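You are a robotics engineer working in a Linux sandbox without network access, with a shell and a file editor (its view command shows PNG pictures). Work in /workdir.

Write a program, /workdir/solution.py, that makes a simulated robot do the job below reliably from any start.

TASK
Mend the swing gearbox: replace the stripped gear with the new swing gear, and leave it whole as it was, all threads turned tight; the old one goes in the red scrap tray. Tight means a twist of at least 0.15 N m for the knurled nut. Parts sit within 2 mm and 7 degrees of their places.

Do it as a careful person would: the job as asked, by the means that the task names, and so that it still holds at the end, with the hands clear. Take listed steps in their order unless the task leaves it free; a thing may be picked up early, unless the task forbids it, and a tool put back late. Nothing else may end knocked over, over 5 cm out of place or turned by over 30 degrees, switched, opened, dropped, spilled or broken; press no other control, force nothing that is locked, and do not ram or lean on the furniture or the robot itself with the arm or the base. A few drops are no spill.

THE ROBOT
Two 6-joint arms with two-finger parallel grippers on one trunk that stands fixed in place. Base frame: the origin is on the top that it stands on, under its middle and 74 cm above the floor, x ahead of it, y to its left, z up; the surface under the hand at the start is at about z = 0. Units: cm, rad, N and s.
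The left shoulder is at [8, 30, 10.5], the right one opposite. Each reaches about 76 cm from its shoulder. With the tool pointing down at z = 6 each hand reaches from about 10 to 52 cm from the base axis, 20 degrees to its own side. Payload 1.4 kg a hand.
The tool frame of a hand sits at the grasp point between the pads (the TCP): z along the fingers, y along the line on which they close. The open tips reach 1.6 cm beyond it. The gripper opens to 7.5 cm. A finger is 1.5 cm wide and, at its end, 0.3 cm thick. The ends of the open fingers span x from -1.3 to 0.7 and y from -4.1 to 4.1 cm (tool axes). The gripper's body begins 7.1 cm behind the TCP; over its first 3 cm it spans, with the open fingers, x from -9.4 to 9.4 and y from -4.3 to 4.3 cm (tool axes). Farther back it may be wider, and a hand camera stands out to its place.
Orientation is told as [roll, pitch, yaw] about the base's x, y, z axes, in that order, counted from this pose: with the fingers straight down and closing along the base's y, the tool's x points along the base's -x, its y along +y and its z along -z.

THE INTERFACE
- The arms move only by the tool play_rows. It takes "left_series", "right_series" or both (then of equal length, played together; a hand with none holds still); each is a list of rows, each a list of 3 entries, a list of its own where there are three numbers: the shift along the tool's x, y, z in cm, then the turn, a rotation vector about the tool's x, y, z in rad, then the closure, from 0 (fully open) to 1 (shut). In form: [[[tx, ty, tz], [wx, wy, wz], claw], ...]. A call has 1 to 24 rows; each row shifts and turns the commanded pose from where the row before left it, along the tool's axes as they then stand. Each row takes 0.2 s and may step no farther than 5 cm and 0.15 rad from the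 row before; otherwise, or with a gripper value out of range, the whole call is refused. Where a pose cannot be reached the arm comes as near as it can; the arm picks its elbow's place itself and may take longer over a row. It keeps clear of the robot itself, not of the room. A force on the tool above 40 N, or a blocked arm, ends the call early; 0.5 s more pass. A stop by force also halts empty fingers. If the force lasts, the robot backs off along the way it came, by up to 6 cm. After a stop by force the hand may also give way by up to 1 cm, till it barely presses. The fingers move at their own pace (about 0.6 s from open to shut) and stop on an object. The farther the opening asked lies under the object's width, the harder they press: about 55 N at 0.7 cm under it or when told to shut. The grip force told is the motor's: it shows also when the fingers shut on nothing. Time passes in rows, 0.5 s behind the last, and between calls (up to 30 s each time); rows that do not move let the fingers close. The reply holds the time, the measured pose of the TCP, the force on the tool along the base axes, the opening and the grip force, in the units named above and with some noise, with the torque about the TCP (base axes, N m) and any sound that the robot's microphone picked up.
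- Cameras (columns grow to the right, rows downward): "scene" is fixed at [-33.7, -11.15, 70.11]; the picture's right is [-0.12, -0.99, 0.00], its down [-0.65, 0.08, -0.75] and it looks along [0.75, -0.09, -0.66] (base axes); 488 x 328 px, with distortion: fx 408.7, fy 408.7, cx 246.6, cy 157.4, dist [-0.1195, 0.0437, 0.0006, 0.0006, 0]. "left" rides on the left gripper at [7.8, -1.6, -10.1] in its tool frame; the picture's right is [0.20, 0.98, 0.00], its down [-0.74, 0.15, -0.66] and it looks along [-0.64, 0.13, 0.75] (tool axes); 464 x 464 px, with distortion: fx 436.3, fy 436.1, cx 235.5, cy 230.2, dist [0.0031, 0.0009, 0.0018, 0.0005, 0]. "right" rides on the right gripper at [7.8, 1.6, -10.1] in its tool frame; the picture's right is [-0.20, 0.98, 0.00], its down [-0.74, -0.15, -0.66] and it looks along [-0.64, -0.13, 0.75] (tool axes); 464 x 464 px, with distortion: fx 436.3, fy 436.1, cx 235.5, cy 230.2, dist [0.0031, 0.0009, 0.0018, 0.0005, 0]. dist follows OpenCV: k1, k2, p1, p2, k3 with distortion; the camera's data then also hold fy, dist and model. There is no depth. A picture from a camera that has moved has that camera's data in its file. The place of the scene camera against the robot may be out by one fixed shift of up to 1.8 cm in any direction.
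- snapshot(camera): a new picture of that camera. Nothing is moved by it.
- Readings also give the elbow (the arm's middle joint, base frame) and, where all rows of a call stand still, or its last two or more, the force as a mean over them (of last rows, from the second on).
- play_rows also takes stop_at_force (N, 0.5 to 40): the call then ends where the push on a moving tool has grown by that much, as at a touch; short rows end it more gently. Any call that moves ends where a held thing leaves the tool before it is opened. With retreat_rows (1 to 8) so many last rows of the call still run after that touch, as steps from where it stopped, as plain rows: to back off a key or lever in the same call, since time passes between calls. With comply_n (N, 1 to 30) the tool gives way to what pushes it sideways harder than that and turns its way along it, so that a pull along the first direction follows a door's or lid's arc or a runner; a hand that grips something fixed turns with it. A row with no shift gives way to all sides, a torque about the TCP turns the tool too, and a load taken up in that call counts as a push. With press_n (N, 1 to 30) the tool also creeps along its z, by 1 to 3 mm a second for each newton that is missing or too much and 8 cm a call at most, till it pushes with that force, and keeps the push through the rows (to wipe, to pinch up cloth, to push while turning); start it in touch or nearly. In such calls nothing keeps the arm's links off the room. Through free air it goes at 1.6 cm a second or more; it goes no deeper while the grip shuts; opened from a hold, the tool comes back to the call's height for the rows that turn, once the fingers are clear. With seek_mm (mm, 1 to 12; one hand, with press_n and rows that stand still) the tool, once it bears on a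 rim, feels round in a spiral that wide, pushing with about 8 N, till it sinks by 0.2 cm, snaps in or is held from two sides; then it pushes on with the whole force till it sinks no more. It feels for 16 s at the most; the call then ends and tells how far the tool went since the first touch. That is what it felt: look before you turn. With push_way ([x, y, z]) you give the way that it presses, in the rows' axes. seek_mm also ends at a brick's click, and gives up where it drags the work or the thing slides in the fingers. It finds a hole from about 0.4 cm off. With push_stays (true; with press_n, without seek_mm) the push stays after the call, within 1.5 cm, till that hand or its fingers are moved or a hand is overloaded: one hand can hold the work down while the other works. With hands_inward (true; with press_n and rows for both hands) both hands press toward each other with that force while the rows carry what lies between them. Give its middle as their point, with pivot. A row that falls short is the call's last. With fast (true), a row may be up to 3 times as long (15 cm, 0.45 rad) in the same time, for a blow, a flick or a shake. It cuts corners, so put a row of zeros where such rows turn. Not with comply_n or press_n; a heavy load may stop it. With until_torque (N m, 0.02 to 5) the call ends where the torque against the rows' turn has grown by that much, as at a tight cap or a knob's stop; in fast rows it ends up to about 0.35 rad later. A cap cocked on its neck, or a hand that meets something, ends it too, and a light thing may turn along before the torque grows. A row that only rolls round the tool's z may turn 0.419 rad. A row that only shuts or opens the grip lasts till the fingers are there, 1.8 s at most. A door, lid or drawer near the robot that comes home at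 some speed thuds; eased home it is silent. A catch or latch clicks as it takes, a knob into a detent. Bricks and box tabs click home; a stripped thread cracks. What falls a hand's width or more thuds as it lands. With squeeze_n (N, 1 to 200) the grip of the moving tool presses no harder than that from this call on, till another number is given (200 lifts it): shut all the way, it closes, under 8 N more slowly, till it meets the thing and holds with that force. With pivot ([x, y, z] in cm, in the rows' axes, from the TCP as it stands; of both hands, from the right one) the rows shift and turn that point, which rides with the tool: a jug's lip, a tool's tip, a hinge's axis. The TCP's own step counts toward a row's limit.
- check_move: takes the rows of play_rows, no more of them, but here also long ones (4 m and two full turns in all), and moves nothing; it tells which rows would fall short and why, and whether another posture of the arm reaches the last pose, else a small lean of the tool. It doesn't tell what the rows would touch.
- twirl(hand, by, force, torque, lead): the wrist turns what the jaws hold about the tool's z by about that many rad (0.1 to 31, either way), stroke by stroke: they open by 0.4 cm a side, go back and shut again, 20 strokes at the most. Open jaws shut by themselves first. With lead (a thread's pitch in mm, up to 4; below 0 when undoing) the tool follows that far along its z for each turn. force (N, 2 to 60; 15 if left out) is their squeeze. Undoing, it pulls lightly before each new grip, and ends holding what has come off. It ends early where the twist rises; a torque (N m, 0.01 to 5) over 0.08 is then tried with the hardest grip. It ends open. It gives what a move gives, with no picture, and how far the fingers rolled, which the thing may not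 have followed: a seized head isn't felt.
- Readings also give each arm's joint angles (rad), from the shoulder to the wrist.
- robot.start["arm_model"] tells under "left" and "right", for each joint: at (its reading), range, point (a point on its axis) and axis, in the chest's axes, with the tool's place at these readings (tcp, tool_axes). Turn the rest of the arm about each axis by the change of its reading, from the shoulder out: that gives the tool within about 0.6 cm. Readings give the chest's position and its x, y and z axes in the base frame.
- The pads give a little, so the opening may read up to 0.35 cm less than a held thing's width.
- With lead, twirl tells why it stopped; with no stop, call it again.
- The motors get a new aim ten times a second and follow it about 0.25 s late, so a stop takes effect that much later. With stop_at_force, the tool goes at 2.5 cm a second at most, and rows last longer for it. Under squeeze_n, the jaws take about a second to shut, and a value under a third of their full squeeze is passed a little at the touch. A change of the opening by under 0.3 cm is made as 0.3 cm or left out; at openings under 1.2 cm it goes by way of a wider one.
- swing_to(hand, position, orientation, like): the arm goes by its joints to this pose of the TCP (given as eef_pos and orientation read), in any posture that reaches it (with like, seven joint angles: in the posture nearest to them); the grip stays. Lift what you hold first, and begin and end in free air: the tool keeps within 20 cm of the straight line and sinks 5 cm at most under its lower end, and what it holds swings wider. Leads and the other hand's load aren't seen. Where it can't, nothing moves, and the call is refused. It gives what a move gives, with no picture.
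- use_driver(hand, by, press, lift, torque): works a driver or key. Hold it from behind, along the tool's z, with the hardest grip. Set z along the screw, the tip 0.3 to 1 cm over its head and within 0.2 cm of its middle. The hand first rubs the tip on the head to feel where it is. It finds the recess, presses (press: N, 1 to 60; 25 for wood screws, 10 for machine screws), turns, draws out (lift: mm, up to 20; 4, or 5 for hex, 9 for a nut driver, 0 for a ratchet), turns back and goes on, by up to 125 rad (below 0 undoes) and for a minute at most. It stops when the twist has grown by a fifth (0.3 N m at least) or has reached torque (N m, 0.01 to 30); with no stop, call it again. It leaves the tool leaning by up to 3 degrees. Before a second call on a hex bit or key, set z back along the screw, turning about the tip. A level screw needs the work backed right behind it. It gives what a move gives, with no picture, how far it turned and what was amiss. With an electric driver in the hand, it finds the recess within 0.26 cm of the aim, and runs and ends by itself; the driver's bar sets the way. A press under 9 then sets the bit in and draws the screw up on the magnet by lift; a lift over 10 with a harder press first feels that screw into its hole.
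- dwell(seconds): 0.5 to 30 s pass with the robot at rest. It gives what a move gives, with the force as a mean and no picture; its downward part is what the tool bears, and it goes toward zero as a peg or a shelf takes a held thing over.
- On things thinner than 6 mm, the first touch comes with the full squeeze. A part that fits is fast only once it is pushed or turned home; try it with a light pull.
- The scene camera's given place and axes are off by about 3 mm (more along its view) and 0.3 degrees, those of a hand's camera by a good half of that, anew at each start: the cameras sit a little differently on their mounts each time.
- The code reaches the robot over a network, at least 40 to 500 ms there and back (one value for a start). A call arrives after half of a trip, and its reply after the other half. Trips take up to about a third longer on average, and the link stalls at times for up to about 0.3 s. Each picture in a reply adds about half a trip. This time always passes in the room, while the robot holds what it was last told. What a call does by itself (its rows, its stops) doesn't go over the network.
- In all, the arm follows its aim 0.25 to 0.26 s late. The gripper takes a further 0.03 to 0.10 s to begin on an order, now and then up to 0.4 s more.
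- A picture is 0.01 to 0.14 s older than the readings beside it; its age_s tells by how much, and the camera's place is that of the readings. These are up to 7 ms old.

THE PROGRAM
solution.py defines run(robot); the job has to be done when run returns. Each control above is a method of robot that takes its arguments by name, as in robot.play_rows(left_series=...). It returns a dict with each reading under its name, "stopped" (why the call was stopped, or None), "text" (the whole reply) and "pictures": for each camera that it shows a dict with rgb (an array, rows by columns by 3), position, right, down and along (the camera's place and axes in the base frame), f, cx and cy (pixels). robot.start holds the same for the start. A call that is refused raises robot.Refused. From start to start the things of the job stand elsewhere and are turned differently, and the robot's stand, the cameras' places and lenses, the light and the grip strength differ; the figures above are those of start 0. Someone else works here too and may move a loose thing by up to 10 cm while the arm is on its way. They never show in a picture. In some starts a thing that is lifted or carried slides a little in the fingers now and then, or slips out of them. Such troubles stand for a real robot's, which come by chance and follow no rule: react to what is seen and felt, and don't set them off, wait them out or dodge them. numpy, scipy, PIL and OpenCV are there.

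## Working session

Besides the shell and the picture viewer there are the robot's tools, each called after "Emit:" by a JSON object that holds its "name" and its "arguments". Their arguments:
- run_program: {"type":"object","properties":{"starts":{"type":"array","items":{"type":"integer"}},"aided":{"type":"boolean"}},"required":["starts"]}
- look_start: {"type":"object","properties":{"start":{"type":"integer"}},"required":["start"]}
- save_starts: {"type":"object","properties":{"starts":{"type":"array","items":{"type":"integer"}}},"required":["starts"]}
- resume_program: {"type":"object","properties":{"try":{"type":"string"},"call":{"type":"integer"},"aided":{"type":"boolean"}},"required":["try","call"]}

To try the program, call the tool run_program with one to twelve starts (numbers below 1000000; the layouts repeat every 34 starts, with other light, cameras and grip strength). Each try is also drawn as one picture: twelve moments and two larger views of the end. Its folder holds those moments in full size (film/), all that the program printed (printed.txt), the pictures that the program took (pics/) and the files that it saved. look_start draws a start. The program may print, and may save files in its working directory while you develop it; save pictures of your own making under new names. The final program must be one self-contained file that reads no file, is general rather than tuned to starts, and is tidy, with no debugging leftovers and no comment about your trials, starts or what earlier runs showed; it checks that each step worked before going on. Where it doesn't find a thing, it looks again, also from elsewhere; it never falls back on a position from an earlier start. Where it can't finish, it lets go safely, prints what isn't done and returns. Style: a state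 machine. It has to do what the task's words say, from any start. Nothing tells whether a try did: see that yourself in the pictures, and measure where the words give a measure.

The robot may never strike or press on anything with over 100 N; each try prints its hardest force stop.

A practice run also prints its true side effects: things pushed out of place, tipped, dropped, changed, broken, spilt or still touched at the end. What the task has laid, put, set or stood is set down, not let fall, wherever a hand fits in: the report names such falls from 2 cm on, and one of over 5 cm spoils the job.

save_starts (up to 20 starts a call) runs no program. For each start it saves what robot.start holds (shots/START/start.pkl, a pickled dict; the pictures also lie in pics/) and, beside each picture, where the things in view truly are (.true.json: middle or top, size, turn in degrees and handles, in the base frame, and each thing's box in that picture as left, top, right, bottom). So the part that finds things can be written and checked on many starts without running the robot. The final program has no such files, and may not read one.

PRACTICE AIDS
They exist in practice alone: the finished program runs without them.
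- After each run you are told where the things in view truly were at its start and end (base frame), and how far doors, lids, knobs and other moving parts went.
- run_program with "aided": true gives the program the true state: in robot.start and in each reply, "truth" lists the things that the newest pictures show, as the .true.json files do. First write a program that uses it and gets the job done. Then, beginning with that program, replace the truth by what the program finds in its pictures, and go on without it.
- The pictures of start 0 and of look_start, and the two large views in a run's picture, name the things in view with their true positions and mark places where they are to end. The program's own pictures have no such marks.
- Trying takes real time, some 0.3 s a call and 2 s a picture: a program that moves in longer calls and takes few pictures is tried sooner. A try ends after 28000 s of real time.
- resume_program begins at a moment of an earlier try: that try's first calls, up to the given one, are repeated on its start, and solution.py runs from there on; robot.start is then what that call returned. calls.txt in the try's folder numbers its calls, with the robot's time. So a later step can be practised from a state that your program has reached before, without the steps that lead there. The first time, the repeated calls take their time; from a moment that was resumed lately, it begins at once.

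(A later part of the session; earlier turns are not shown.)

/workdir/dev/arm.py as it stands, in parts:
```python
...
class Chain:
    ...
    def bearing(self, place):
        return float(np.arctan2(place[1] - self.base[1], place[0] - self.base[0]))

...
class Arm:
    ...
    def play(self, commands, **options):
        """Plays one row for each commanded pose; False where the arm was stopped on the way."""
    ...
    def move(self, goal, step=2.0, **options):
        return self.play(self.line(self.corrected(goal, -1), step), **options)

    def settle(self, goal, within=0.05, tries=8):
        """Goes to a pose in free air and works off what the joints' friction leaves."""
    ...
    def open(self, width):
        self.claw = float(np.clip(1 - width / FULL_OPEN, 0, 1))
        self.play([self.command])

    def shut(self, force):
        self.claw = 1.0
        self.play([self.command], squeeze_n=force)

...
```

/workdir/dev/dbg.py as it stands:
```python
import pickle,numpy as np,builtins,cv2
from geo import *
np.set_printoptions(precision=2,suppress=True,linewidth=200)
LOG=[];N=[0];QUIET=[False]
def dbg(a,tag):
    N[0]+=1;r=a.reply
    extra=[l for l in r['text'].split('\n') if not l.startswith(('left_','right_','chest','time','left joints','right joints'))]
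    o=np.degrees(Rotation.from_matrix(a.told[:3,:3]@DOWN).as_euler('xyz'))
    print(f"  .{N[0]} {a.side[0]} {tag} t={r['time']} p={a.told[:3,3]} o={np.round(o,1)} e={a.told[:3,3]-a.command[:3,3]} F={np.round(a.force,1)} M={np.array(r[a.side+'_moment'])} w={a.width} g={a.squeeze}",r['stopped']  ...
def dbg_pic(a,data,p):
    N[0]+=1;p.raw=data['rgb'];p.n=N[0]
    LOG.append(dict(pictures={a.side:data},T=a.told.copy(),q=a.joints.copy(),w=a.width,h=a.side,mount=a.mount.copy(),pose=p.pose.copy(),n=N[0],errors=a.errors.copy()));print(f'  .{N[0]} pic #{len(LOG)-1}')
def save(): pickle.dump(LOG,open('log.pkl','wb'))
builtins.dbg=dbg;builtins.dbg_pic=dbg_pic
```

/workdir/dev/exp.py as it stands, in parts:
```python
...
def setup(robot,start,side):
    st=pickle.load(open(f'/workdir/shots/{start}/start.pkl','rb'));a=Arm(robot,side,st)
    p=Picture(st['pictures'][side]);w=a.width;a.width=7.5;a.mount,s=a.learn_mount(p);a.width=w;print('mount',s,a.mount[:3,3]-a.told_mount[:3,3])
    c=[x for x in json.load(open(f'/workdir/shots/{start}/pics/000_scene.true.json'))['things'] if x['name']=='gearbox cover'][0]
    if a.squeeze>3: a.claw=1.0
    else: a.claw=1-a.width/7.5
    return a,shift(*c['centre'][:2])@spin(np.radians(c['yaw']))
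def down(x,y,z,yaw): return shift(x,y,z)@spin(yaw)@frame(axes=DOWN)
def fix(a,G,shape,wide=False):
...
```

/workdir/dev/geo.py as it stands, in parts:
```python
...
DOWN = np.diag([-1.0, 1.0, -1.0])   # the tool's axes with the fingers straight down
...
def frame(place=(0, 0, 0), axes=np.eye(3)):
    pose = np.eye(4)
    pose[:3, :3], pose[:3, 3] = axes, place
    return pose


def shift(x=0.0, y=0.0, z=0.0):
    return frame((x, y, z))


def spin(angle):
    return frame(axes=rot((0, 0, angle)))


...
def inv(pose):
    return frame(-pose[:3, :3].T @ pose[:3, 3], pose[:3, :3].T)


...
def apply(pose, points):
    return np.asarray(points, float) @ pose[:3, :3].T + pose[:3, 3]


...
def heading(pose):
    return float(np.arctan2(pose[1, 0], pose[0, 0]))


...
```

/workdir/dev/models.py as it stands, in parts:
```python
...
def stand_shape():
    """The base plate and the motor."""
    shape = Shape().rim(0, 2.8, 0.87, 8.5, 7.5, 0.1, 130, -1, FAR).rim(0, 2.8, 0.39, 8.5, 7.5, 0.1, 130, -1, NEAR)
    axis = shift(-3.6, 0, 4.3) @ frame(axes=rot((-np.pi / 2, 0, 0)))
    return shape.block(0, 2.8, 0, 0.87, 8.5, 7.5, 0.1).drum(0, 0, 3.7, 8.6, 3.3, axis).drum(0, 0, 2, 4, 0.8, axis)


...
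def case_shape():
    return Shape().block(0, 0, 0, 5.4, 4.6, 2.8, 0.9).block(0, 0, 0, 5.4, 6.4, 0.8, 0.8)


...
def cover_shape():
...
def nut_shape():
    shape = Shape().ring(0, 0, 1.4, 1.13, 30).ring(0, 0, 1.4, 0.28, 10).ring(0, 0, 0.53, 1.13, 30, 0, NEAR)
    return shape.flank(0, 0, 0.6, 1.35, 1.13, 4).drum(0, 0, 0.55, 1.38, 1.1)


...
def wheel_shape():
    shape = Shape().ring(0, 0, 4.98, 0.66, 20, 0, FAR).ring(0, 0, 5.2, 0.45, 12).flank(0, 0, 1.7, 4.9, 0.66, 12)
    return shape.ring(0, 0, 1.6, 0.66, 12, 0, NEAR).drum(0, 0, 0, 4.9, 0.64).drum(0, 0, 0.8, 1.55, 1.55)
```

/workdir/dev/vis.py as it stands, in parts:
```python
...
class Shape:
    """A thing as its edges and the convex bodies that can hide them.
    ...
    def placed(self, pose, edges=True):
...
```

Emit:
{"name": "resume_program", "arguments": {"try": "runs/015_start0", "call": 682, "aided": true}}

```text
start 0: the program ran to its end; ended at 967 s after 57 calls; force stops 0; side effects: gb nut1 is still touched; picture: runs/017_start0/film.png
truly, at the start (base frame, cm): swing gear case middle [31.4, -14.9, 3.8], turned -57.0 degrees; new swing gear middle [17.6, 5.2, 1.5], turned -41.0 degrees; worm wheel middle [28.3, -15.3, 5.6], turned -57.0 degrees; gearbox cover middle [29.1, -16.5, 6.5], turned -57.0 degrees; knurled nut middle [26.0, -11.8, 7.0], turned -57.0 degrees; knurled nut middle [32.1, -21.2, 7.0], turned -57.0 degrees; scrap top [52.8, -29.3, 0.4], turned -10.0 degrees; red scrap tray middle [52.8, -29.3, 1.2], turned -10.0 degrees; gearbox leaflet middle [54.9, 7.1, 13.3], turned -39.0 degrees; blue spares tray middle [17.6, 5.2, 0.6], turned -41.0 degrees
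truly, at the end (base frame, cm): swing gear case middle [31.4, -15.0, 3.8], turned -57.0 degrees; new swing gear middle [17.6, 5.2, 1.5], turned -41.0 degrees; worm wheel middle [28.3, -15.3, 5.6], turned -51.0 degrees; gearbox cover middle [29.0, -16.4, 6.5], turned -57.0 degrees; knurled nut middle [21.1, -23.8, 0.7], turned -26.0 degrees; knurled nut middle [32.1, -21.2, 7.0], turned 82.0 degrees; red scrap tray middle [52.8, -29.3, 1.2], turned -10.0 degrees; gearbox leaflet middle [54.9, 7.1, 13.3], turned -39.0 degrees; blue spares tray middle [17.6, 5.2, 0.6], turned -41.0 degrees
1 M [0.05, -0.06, 0.15] z 8.25 [] [('swing', -57.0), ('knurl', -26.0), ('knurl', 64.0)]
16 hand -88.5 cmd -90.8 M [-0.01, -0.2, 0.25] z 8.21 [] [('swing', -57.0), ('knurl', -26.0), ('knurl', 60.0)]
[{'name': 'swing gear case', 'centre': [31.4, -15.0, 3.8], 'size': [17.0, 15.0, 7.6], 'yaw': -57.0, 'tilt': 0, 'foot_top_z': [0.0, 7.6]}, {'name': 'new swing gear', 'centre': [17.6, 5.2, 1.5], 'size': [4.4, 4.4, 2.2], 'yaw': -41.0, 'tilt': 0, 'foot_top_z': [0.4, 2.6]}, {'name': 'worm wheel', 'centre': [28.3, -15.3, 5.6], 'size': [3.4, 3.4, 5.2], 'yaw': -51.0, 'tilt': 0, 'foot_top_z': [3.0, 8.2]}, {'name': 'gearbox cover', 'centre': [29.0, -16.4, 6.5], 'size': [12.8, 5.6, 2.1], 'yaw': -57.0, 'tilt': 0, 'foot_top_z': [5.4, 7.5]}, {'name': 'knurled nut', 'centre': [21.1, -23.8, 0.7], 'size': [2.3, 2.2, 1.4], 'yaw': -26.0, 'tilt': 0, 'foot_top_z': [0.0, 1.4]}, {'name': 'knurled nut', 'centre': [32.1, -21.2, 7.0], 'size': [2.3, 2.2, 1.4], 'yaw': 59.0, 'tilt': 0, 'foot_top_z': [6.3, 7.7]}, {'name': 'red scrap tray', 'centre': [52.8, -29.3, 1.2], 'size': [13.0, 12.0, 2.4], 'yaw': -10.0, 'tilt': 0, 'foot_top_z': [0.0, 2.4]}, {'name': 'gearbox leaflet', 'centre': [54.9, 7.1, 13.3], 'size': [42.0, 19.3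, 26.5], 'yaw': -39.0, 'tilt': 0, 'foot_top_z': [0.0, 26.5]}, {'name': 'blue spares tray', 'centre': [17.6, 5.2, 0.6], 'size': [13.0, 12.0, 1.2], 'yaw': -41.0, 'tilt': 0, 'foot_top_z': [0.0, 1.2]}]
0 hand -85.4 cmd -85.1 M [-0.01, -0.14, -0.1] z 8.22 [] [('swing', -57.0), ('knurl', -26.0), ('knurl', 59.0)]
1 hand -81.1 cmd -79.4 M [0.06, -0.1, -0.28] z 8.24 [] [('swing', -57.0), ('knurl', -26.0), ('knurl', 61.0)]
2 hand -75.6 cmd -73.6 M [0.0, 0.04, -0.25] z 8.25 [] [('swing', -57.0), ('knurl', -26.0), ('knurl', 65.0)]
3 hand -71.1 cmd -67.9 M [0.02, -0.15, -0.44] z 8.26 [] [('swing', -57.0), ('knurl', -26.0), ('knurl', 68.0)]
4 hand -65.0 cmd -62.2 M [-0.04, -0.01, -0.4] z 8.28 [] [('swing', -57.0), ('knurl', -26.0), ('knurl', 72.0)]
5 hand -59.1 cmd -56.4 M [-0.12, 0.14, -0.37] z 8.31 [] [('swing', -57.0), ('knurl', -26.0), ('knurl', 75.0)]
6 hand -53.6 cmd -50.7 M [-0.16, 0.14, -0.36] z 8.31 [] [('swing', -57.0), ('knurl', -26.0), ('knurl', 78.0)]
7 hand -47.1 cmd -45.0 M [-0.09, -0.03, -0.25] z 8.33 [] [('swing', -57.0), ('knurl', -26.0), ('knurl', 80.0)]
8 hand -41.3 cmd -39.3 M [-0.14, 0.2, -0.16] z 8.35 [] [('swing', -57.0), ('knurl', -26.0), ('knurl', 81.0)]
9 hand -34.4 cmd -33.5 M [-0.08, 0.03, -0.04] z 8.37 [] [('swing', -57.0), ('knurl', -26.0), ('knurl', 82.0)]
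```

```bash
cd /workdir && head -20 runs/017_start0/printed.txt | cut -c1-150
```

```text
mount 0.8599279634697096 [ 0.01 -0.08  0.22]
start hand 6.6 cmd 6.6 M [-0.04, 0.0, 0.02] z 8.46 [] [('swing', -57.0), ('knurl', -26.0), ('knurl', 150.0)]
0 hand 2.6 cmd 0.9 M [0.03, 0.03, 0.1] z 8.46 [] [('swing', -57.0), ('knurl', -26.0), ('knurl', 146.0)]
1 hand -2.8 cmd -4.9 M [0.02, 0.0, 0.11] z 8.46 [] [('swing', -57.0), ('knurl', -26.0), ('knurl', 141.0)]
2 hand -8.2 cmd -10.6 M [0.07, -0.03, 0.15] z 8.45 [] [('swing', -57.0), ('knurl', -26.0), ('knurl', 136.0)]
3 hand -13.6 cmd -16.3 M [-0.36, 0.11, 0.22] z 8.46 [] [('swing', -57.0), ('knurl', -26.0), ('knurl', 131.0)]
4 hand -19.5 cmd -22.1 M [0.25, -0.04, 0.22] z 8.44 [] [('swing', -57.0), ('knurl', -26.0), ('knurl', 125.0)]
5 hand -24.6 cmd -27.8 M [0.14, -0.14, 0.28] z 8.43 [] [('swing', -57.0), ('knurl', -26.0), ('knurl', 121.0)]
6 hand -30.5 cmd -33.5 M [-0.06, -0.1, 0.32] z 8.43 [] [('swing', -57.0), ('knurl', -26.0), ('knurl', 115.0)]
7 hand -35.9 cmd -39.3 M [0.01, -0.05, 0.3] z 8.42 [] [('swing', -57.0), ('knurl', -26.0), ('knurl', 110.0)]
8 hand -42.3 cmd -45.0 M [-0.06, -0.06, 0.28] z 8.41 [] [('swing', -57.0), ('knurl', -26.0), ('knurl', 105.0)]
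9 hand -47.0 cmd -50.7 M [0.0, -0.13, 0.42] z 8.39 [] [('swing', -57.0), ('knurl', -26.0), ('knurl', 101.0)]
10 hand -53.3 cmd -56.4 M [0.03, -0.16, 0.34] z 8.38 [] [('swing', -57.0), ('knurl', -26.0), ('knurl', 95.0)]
11 hand -59.5 cmd -62.2 M [-0.14, 0.19, 0.19] z 8.37 [] [('swing', -57.0), ('knurl', -26.0), ('knurl', 89.0)]
12 hand -65.3 cmd -67.9 M [-0.15, -0.12, 0.24] z 8.34 [] [('swing', -57.0), ('knurl', -26.0), ('knurl', 82.0)]
13 hand -71.3 cmd -73.6 M [-0.05, 0.05, 0.25] z 8.33 [] [('swing', -57.0), ('knurl', -26.0), ('knurl', 76.0)]
14 hand -77.1 cmd -79.4 M [-0.02, 0.03, 0.23] z 8.29 [] [('swing', -57.0), ('knurl', -26.0), ('knurl', 70.0)]
15 hand -83.2 cmd -85.1 M [0.05, -0.06, 0.15] z 8.25 [] [('swing', -57.0), ('knurl', -26.0), ('knurl', 64.0)]
16 hand -88.5 cmd -90.8 M [-0.01, -0.2, 0.25] z 8.21 [] [('swing', -57.0), ('knurl', -26.0), ('knurl', 60.0)]
[{'name': 'swing gear case', 'centre': [31.4, -15.0, 3.8], 'size': [17.0, 15.0, 7.6], 'yaw': -57.0, 'tilt': 0, 'foot_top_z': [0.0, 7.6]}, {'name': 'ne
```

```bash
cd /workdir && python3 - <<'EOF'
import glob,cv2,numpy as np
f=sorted(glob.glob('runs/017_start0/pics/*_right.png'))[-29:]
L=[]
for k in (0,4,8,10,13,17,19,21,23,25,27,28):
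    im=cv2.imread(f[k])[110:290,140:340];im=(255*(im/255.)**0.6).astype(np.uint8);im=cv2.resize(im,None,fx=2,fy=2,interpolation=cv2.INTER_CUBIC);cv2.putText(im,str(k),(5,20),0,0.7,(0,255,255));L.append(im)
cv2.imwrite('tmp/a.png',np.vstack([np.hstack(L[i:i+4]) for i in(0,4,8)]))
EOF
```

```text
(no output)
```

View /workdir/tmp/a.png

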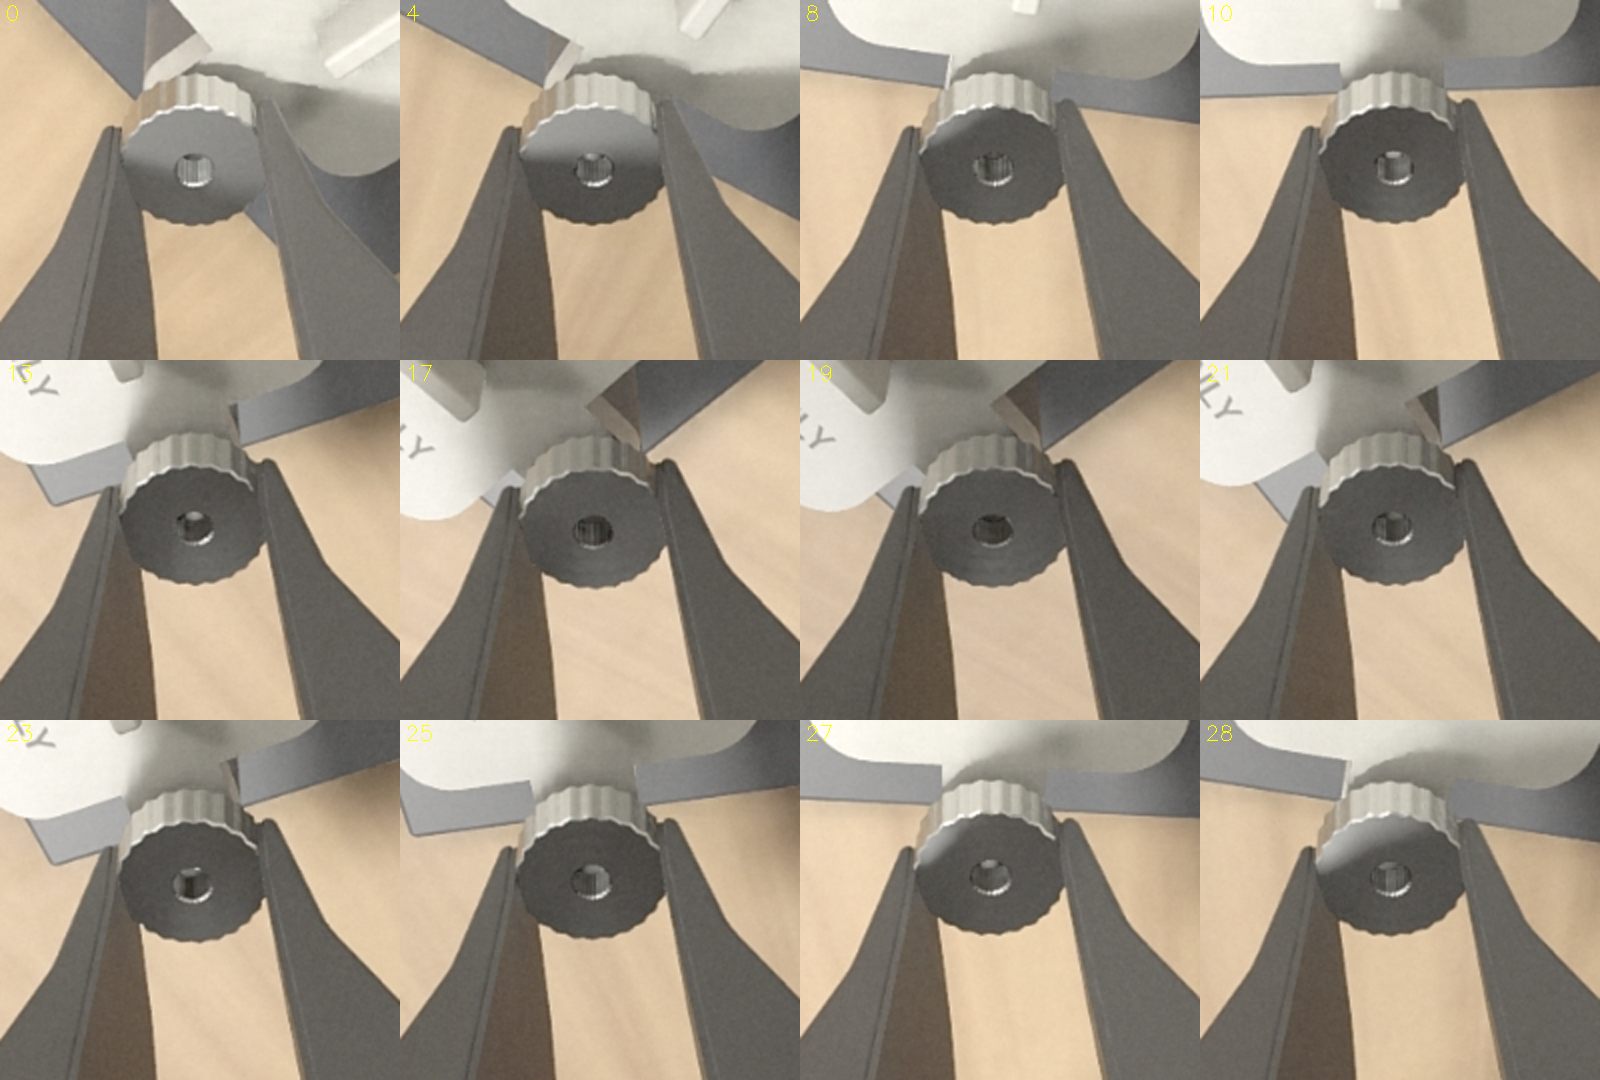

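```bash
cd /workdir && cat > solution.py <<'EOF'
import sys;sys.path.insert(0,'/workdir/dev')
from exp import *
import dbg as D,builtins
def run(robot):
  try:
    a,G=setup(robot,0,'right');q=builtins.dbg;quiet=lambda *k:None
    sh=Shape(stand_shape(),case_shape(),cover_shape().placed(shift(z=5.4)),wheel_shape().placed(shift(-1.4,0,3)),nut_shape().placed(shift(5.6,0,6.3),False))
    builtins.dbg=quiet;G=fix(a,G,sh,True);b=a.chain.bearing(apply(G,[5.6,0,0]))-heading(G)+0.8
    def state(tag):
        r=a.reply;extra=[l for l in r['text'].split('\n') if not l.startswith(('left','right','chest','time'))]
        M=np.array(r['right_moment']);arm=a.told[:3,0]*0.044
        print(tag,'hand %.1f'%np.degrees(heading(a.told@frame(axes=DOWN))),'cmd %.1f'%np.degrees(heading(a.command@frame(axes=DOWN))),'Mz %.2f M6 %.2f'%(M[2],M[2]+np.cross(arm,a.force)[2]),a.force,'g',a.squeeze,a.width,extra,[t['yaw'] for t in robot.snapshot(camera='right').get('truth',[]) if t['name'][:4] in('knur','swin') and t['centre'][2]>3])
    for sq,sign in [(5,-1),(10,-1),(15,-1),(20,-1),(30,-1),(40,-1),(60,-1),(60,-1),(20,1),(40,1),(60,1)]:
        a.open(3.2);b0=b if sign<0 else b-1.6
        a.move(G@down(5.6,0,8.45,b0));G=fix(a,G,sh);a.settle(G@down(5.6,0,8.45,b0),0.05,4);a.shut(sq);state('sq %d'%sq)
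        for k in range(2):
            a.play([G@down(5.6,0,8.45,b0+sign*(0.8*k+0.1*j))@inv(G@down(5.6,0,8.45,b0+sign*0.8*k))@a.command if 0 else (G@shift(5.6,0)@spin(sign*0.1*j)@inv(G@shift(5.6,0)))@a.command for j in range(1,9)]);state('   ')
  finally: save()
EOF
```

```text
(no output)
```

Emit:
{"name": "resume_program", "arguments": {"try": "runs/015_start0", "call": 682, "aided": true}}

```text
start 0: the program ran to its end; ended at 1079 s after 142 calls; force stops 0; side effects: gb nut1 is still touched; picture: runs/018_start0/film.png
truly, at the start (base frame, cm): swing gear case middle [31.4, -14.9, 3.8], turned -57.0 degrees; new swing gear middle [17.6, 5.2, 1.5], turned -41.0 degrees; worm wheel middle [28.3, -15.3, 5.6], turned -57.0 degrees; gearbox cover middle [29.1, -16.5, 6.5], turned -57.0 degrees; knurled nut middle [26.0, -11.8, 7.0], turned -57.0 degrees; knurled nut middle [32.1, -21.2, 7.0], turned -57.0 degrees; scrap top [52.8, -29.3, 0.4], turned -10.0 degrees; red scrap tray middle [52.8, -29.3, 1.2], turned -10.0 degrees; gearbox leaflet middle [54.9, 7.1, 13.3], turned -39.0 degrees; blue spares tray middle [17.6, 5.2, 0.6], turned -41.0 degrees
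truly, at the end (base frame, cm): swing gear case middle [31.4, -15.0, 3.8], turned -57.0 degrees; new swing gear middle [17.6, 5.2, 1.5], turned -41.0 degrees; worm wheel middle [28.2, -15.3, 5.6], turned -51.0 degrees; gearbox cover middle [29.0, -16.4, 6.5], turned -57.0 degrees; knurled nut middle [21.1, -23.8, 0.7], turned -26.0 degrees; knurled nut middle [32.0, -21.2, 7.0], turned 64.0 degrees; red scrap tray middle [52.8, -29.3, 1.2], turned -10.0 degrees; gearbox leaflet middle [54.9, 7.1, 13.3], turned -39.0 degrees; blue spares tray middle [17.6, 5.2, 0.6], turned -41.0 degrees
.8 1.5 0.7] g 19.9 2.21 [] [-57.0, 134.0]
  .6 pic #5
fix 0.87 [ 0.05  0.05 -0.02] [ 0.09 -0.07 -0.17] tool in G [ 5.45 -0.11  8.47]
sq 30 hand 64.3 cmd 64.4 Mz -0.03 M6 -0.00 [0.9  0.41 0.85] g 26.4 2.11 [] [-57.0, 134.0]
    hand 19.6 cmd 18.5 Mz 0.05 M6 0.06 [-0.9 -0.5  0.5] g 26.6 2.13 [] [-57.0, 124.0]
    hand -24.8 cmd -27.3 Mz 0.36 M6 0.33 [0.1 0.7 0.4] g 26.4 2.11 [] [-57.0, 122.0]
  .7 pic #6
fix 0.86 [0.01 0.03 0.09] [ 0.15 -0.01  0.1 ] tool in G [ 5.52 -0.09  8.33]
sq 40 hand 64.3 cmd 64.3 Mz -0.03 M6 -0.06 [-1.15 -0.99  0.44] g 37.3 2.17 [] [-57.0, 122.0]
    hand 19.7 cmd 18.5 Mz 0.06 M6 0.08 [-0.6 -0.7  0.8] g 32.1 2.17 [] [-57.0, 117.0]
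    hand -26.5 cmd -27.3 Mz 0.04 M6 0.05 [-0.8  0.1  0.4] g 29.9 2.15 [] [-57.0, 111.0]
  .8 pic #7
fix 0.85 [-0.01 -0.02 -0.06] [-0.13  0.01 -0.04] tool in G [5.57 0.06 8.53]
sq 60 hand 64.5 cmd 64.6 Mz 0.00 M6 -0.01 [-0.25  0.07  0.77] g 54.8 2.16 [] [-57.0, 111.0]
    hand 22.6 cmd 18.7 Mz 0.35 M6 0.34 [-0.2  0.2 -0.3] g 54.9 2.11 [] [-57.0, 99.0]
    hand -24.4 cmd -27.1 Mz 0.34 M6 0.36 [-0.8 -0.1  1. ] g 55.3 2.1 [] [-57.0, 85.0]
  .9 pic #8
fix 0.85 [-0.02  0.04  0.06] [ 0.12  0.01 -0.18] tool in G [5.47 0.03 8.39]
sq 60 hand 64.2 cmd 64.2 Mz -0.02 M6 -0.01 [0.23 0.18 1.71] g 54.7 2.17 [] [-57.0, 85.0]
    hand 20.8 cmd 18.3 Mz 0.25 M6 0.33 [-1.6 -2.6  4.2] g 54.7 2.17 [] [-57.0, 72.0]
    hand -24.2 cmd -27.5 Mz 0.38 M6 0.33 [0.2 1.2 1.6] g 55.1 2.15 [] [-57.0, 56.0]
  .10 pic #9
fix 0.90 [-0.23 -0.13 -0.14] [-0.58 -0.11  0.06] tool in G [5.63 0.02 8.53]
sq 20 hand -27.3 cmd -27.7 Mz 0.03 M6 0.05 [-0.78 -0.06  0.81] g 16.1 2.22 [] [-57.0, 58.0]
    hand 18.0 cmd 18.2 Mz 0.03 M6 0.04 [1.5 0.2 5.2] g 17.1 2.17 [] [-57.0, 60.0]
    hand 63.4 cmd 64.0 Mz -0.08 M6 -0.11 [0.  1.4 4.1] g 17.0 2.13 [] [-57.0, 61.0]
  .11 pic #10
fix 0.89 [0.09 0.08 0.09] [ 0.11 -0.02 -0.4 ] tool in G [5.26 0.2  8.41]
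sq 40 hand -28.0 cmd -27.9 Mz -0.04 M6 -0.04 [-0.02 -0.11  1.46] g 37.5 2.19 [] [-57.0, 62.0]
    hand 16.9 cmd 17.9 Mz -0.13 M6 -0.14 [3.4 1.3 0.2] g 31.9 2.17 [] [-57.0, 62.0]
    hand 62.5 cmd 63.8 Mz -0.24 M6 -0.14 [3.3 1.5 0.6] g 32.9 2.11 [] [-57.0, 62.0]
  .12 pic #11
fix 0.90 [-0.11 -0.07 -0.03] [-0.06 -0.05  0.28] tool in G [5.52 0.07 8.48]
sq 60 hand -27.3 cmd -27.6 Mz -0.01 M6 -0.02 [ 0.85 -0.19  0.85] g 54.8 2.17 [] [-57.0, 62.0]
    hand 16.4 cmd 18.2 Mz -0.27 M6 -0.26 [-1.7 -0.8 -0.3] g 55.0 2.16 [] [-57.0, 63.0]
    hand 62.7 cmd 64.1 Mz -0.17 M6 -0.17 [-0.4 -0.9  0.3] g 54.7 2.08 [] [-57.0, 64.0]
```

```bash
cd /workdir && grep -v 'pic\|^fix' runs/018_start0/printed.txt | cut -c1-170
```

```text
mount 0.8599279634697096 [ 0.01 -0.08  0.22]
sq 5 hand 64.1 cmd 64.3 Mz 0.06 M6 0.06 [-0.05 -0.16  0.02] g 20.7 2.21 [] [-57.0, 150.0]
    hand 19.3 cmd 18.4 Mz 0.09 M6 0.14 [ 1.2 -0.8  0.1] g 3.4 2.21 [] [-57.0, 150.0]
    hand -26.3 cmd -27.4 Mz 0.06 M6 0.06 [ 1.8 -0.9  0.3] g 4.4 2.02 [] [-57.0, 149.0]
sq 10 hand 64.4 cmd 64.3 Mz 0.01 M6 0.01 [-0.08 -0.14 -0.19] g 10.8 2.23 [] [-57.0, 149.0]
    hand 19.0 cmd 18.4 Mz 0.06 M6 0.11 [ 0.5 -1.1  0. ] g 8.0 2.17 [] [-57.0, 149.0]
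    hand -25.8 cmd -25.8 Mz 0.01 M6 0.04 [-0.7 -0.5 -0.2] g 0.0 0.0 ['stopped in row 8 (right hand): the held thing left the tool; the commanded pose is now the measured 
sq 15 hand 64.5 cmd 64.7 Mz 0.00 M6 0.02 [ 0.55 -0.15  0.36] g 11.9 2.22 [] [-57.0, 148.0]
    hand 19.8 cmd 18.8 Mz 0.16 M6 0.15 [-0.4  0.2 -0.1] g 12.7 2.23 [] [-57.0, 146.0]
    hand -26.6 cmd -27.0 Mz 0.08 M6 -0.10 [4.  2.7 0.4] g 10.9 2.21 [] [-57.0, 146.0]
sq 20 hand 64.9 cmd 64.7 Mz 0.11 M6 0.11 [0.31 0.49 0.42] g 15.9 2.19 [] [-57.0, 146.0]
    hand 20.6 cmd 18.9 Mz 0.23 M6 0.25 [3.  0.7 0.9] g 17.7 2.17 [] [-57.0, 135.0]
    hand -25.5 cmd -27.0 Mz 0.14 M6 0.05 [1.8 1.5 0.7] g 19.9 2.21 [] [-57.0, 134.0]
sq 30 hand 64.3 cmd 64.4 Mz -0.03 M6 -0.00 [0.9  0.41 0.85] g 26.4 2.11 [] [-57.0, 134.0]
    hand 19.6 cmd 18.5 Mz 0.05 M6 0.06 [-0.9 -0.5  0.5] g 26.6 2.13 [] [-57.0, 124.0]
    hand -24.8 cmd -27.3 Mz 0.36 M6 0.33 [0.1 0.7 0.4] g 26.4 2.11 [] [-57.0, 122.0]
sq 40 hand 64.3 cmd 64.3 Mz -0.03 M6 -0.06 [-1.15 -0.99  0.44] g 37.3 2.17 [] [-57.0, 122.0]
    hand 19.7 cmd 18.5 Mz 0.06 M6 0.08 [-0.6 -0.7  0.8] g 32.1 2.17 [] [-57.0, 117.0]
    hand -26.5 cmd -27.3 Mz 0.04 M6 0.05 [-0.8  0.1  0.4] g 29.9 2.15 [] [-57.0, 111.0]
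sq 60 hand 64.5 cmd 64.6 Mz 0.00 M6 -0.01 [-0.25  0.07  0.77] g 54.8 2.16 [] [-57.0, 111.0]
    hand 22.6 cmd 18.7 Mz 0.35 M6 0.34 [-0.2  0.2 -0.3] g 54.9 2.11 [] [-57.0, 99.0]
    hand -24.4 cmd -27.1 Mz 0.34 M6 0.36 [-0.8 -0.1  1. ] g 55.3 2.1 [] [-57.0, 85.0]
sq 60 hand 64.2 cmd 64.2 Mz -0.02 M6 -0.01 [0.23 0.18 1.71] g 54.7 2.17 [] [-57.0, 85.0]
    hand 20.8 cmd 18.3 Mz 0.25 M6 0.33 [-1.6 -2.6  4.2] g 54.7 2.17 [] [-57.0, 72.0]
    hand -24.2 cmd -27.5 Mz 0.38 M6 0.33 [0.2 1.2 1.6] g 55.1 2.15 [] [-57.0, 56.0]
sq 20 hand -27.3 cmd -27.7 Mz 0.03 M6 0.05 [-0.78 -0.06  0.81] g 16.1 2.22 [] [-57.0, 58.0]
    hand 18.0 cmd 18.2 Mz 0.03 M6 0.04 [1.5 0.2 5.2] g 17.1 2.17 [] [-57.0, 60.0]
    hand 63.4 cmd 64.0 Mz -0.08 M6 -0.11 [0.  1.4 4.1] g 17.0 2.13 [] [-57.0, 61.0]
sq 40 hand -28.0 cmd -27.9 Mz -0.04 M6 -0.04 [-0.02 -0.11  1.46] g 37.5 2.19 [] [-57.0, 62.0]
    hand 16.9 cmd 17.9 Mz -0.13 M6 -0.14 [3.4 1.3 0.2] g 31.9 2.17 [] [-57.0, 62.0]
    hand 62.5 cmd 63.8 Mz -0.24 M6 -0.14 [3.3 1.5 0.6] g 32.9 2.11 [] [-57.0, 62.0]
sq 60 hand -27.3 cmd -27.6 Mz -0.01 M6 -0.02 [ 0.85 -0.19  0.85] g 54.8 2.17 [] [-57.0, 62.0]
    hand 16.4 cmd 18.2 Mz -0.27 M6 -0.26 [-1.7 -0.8 -0.3] g 55.0 2.16 [] [-57.0, 63.0]
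    hand 62.7 cmd 64.1 Mz -0.17 M6 -0.17 [-0.4 -0.9  0.3] g 54.7 2.08 [] [-57.0, 64.0]
```

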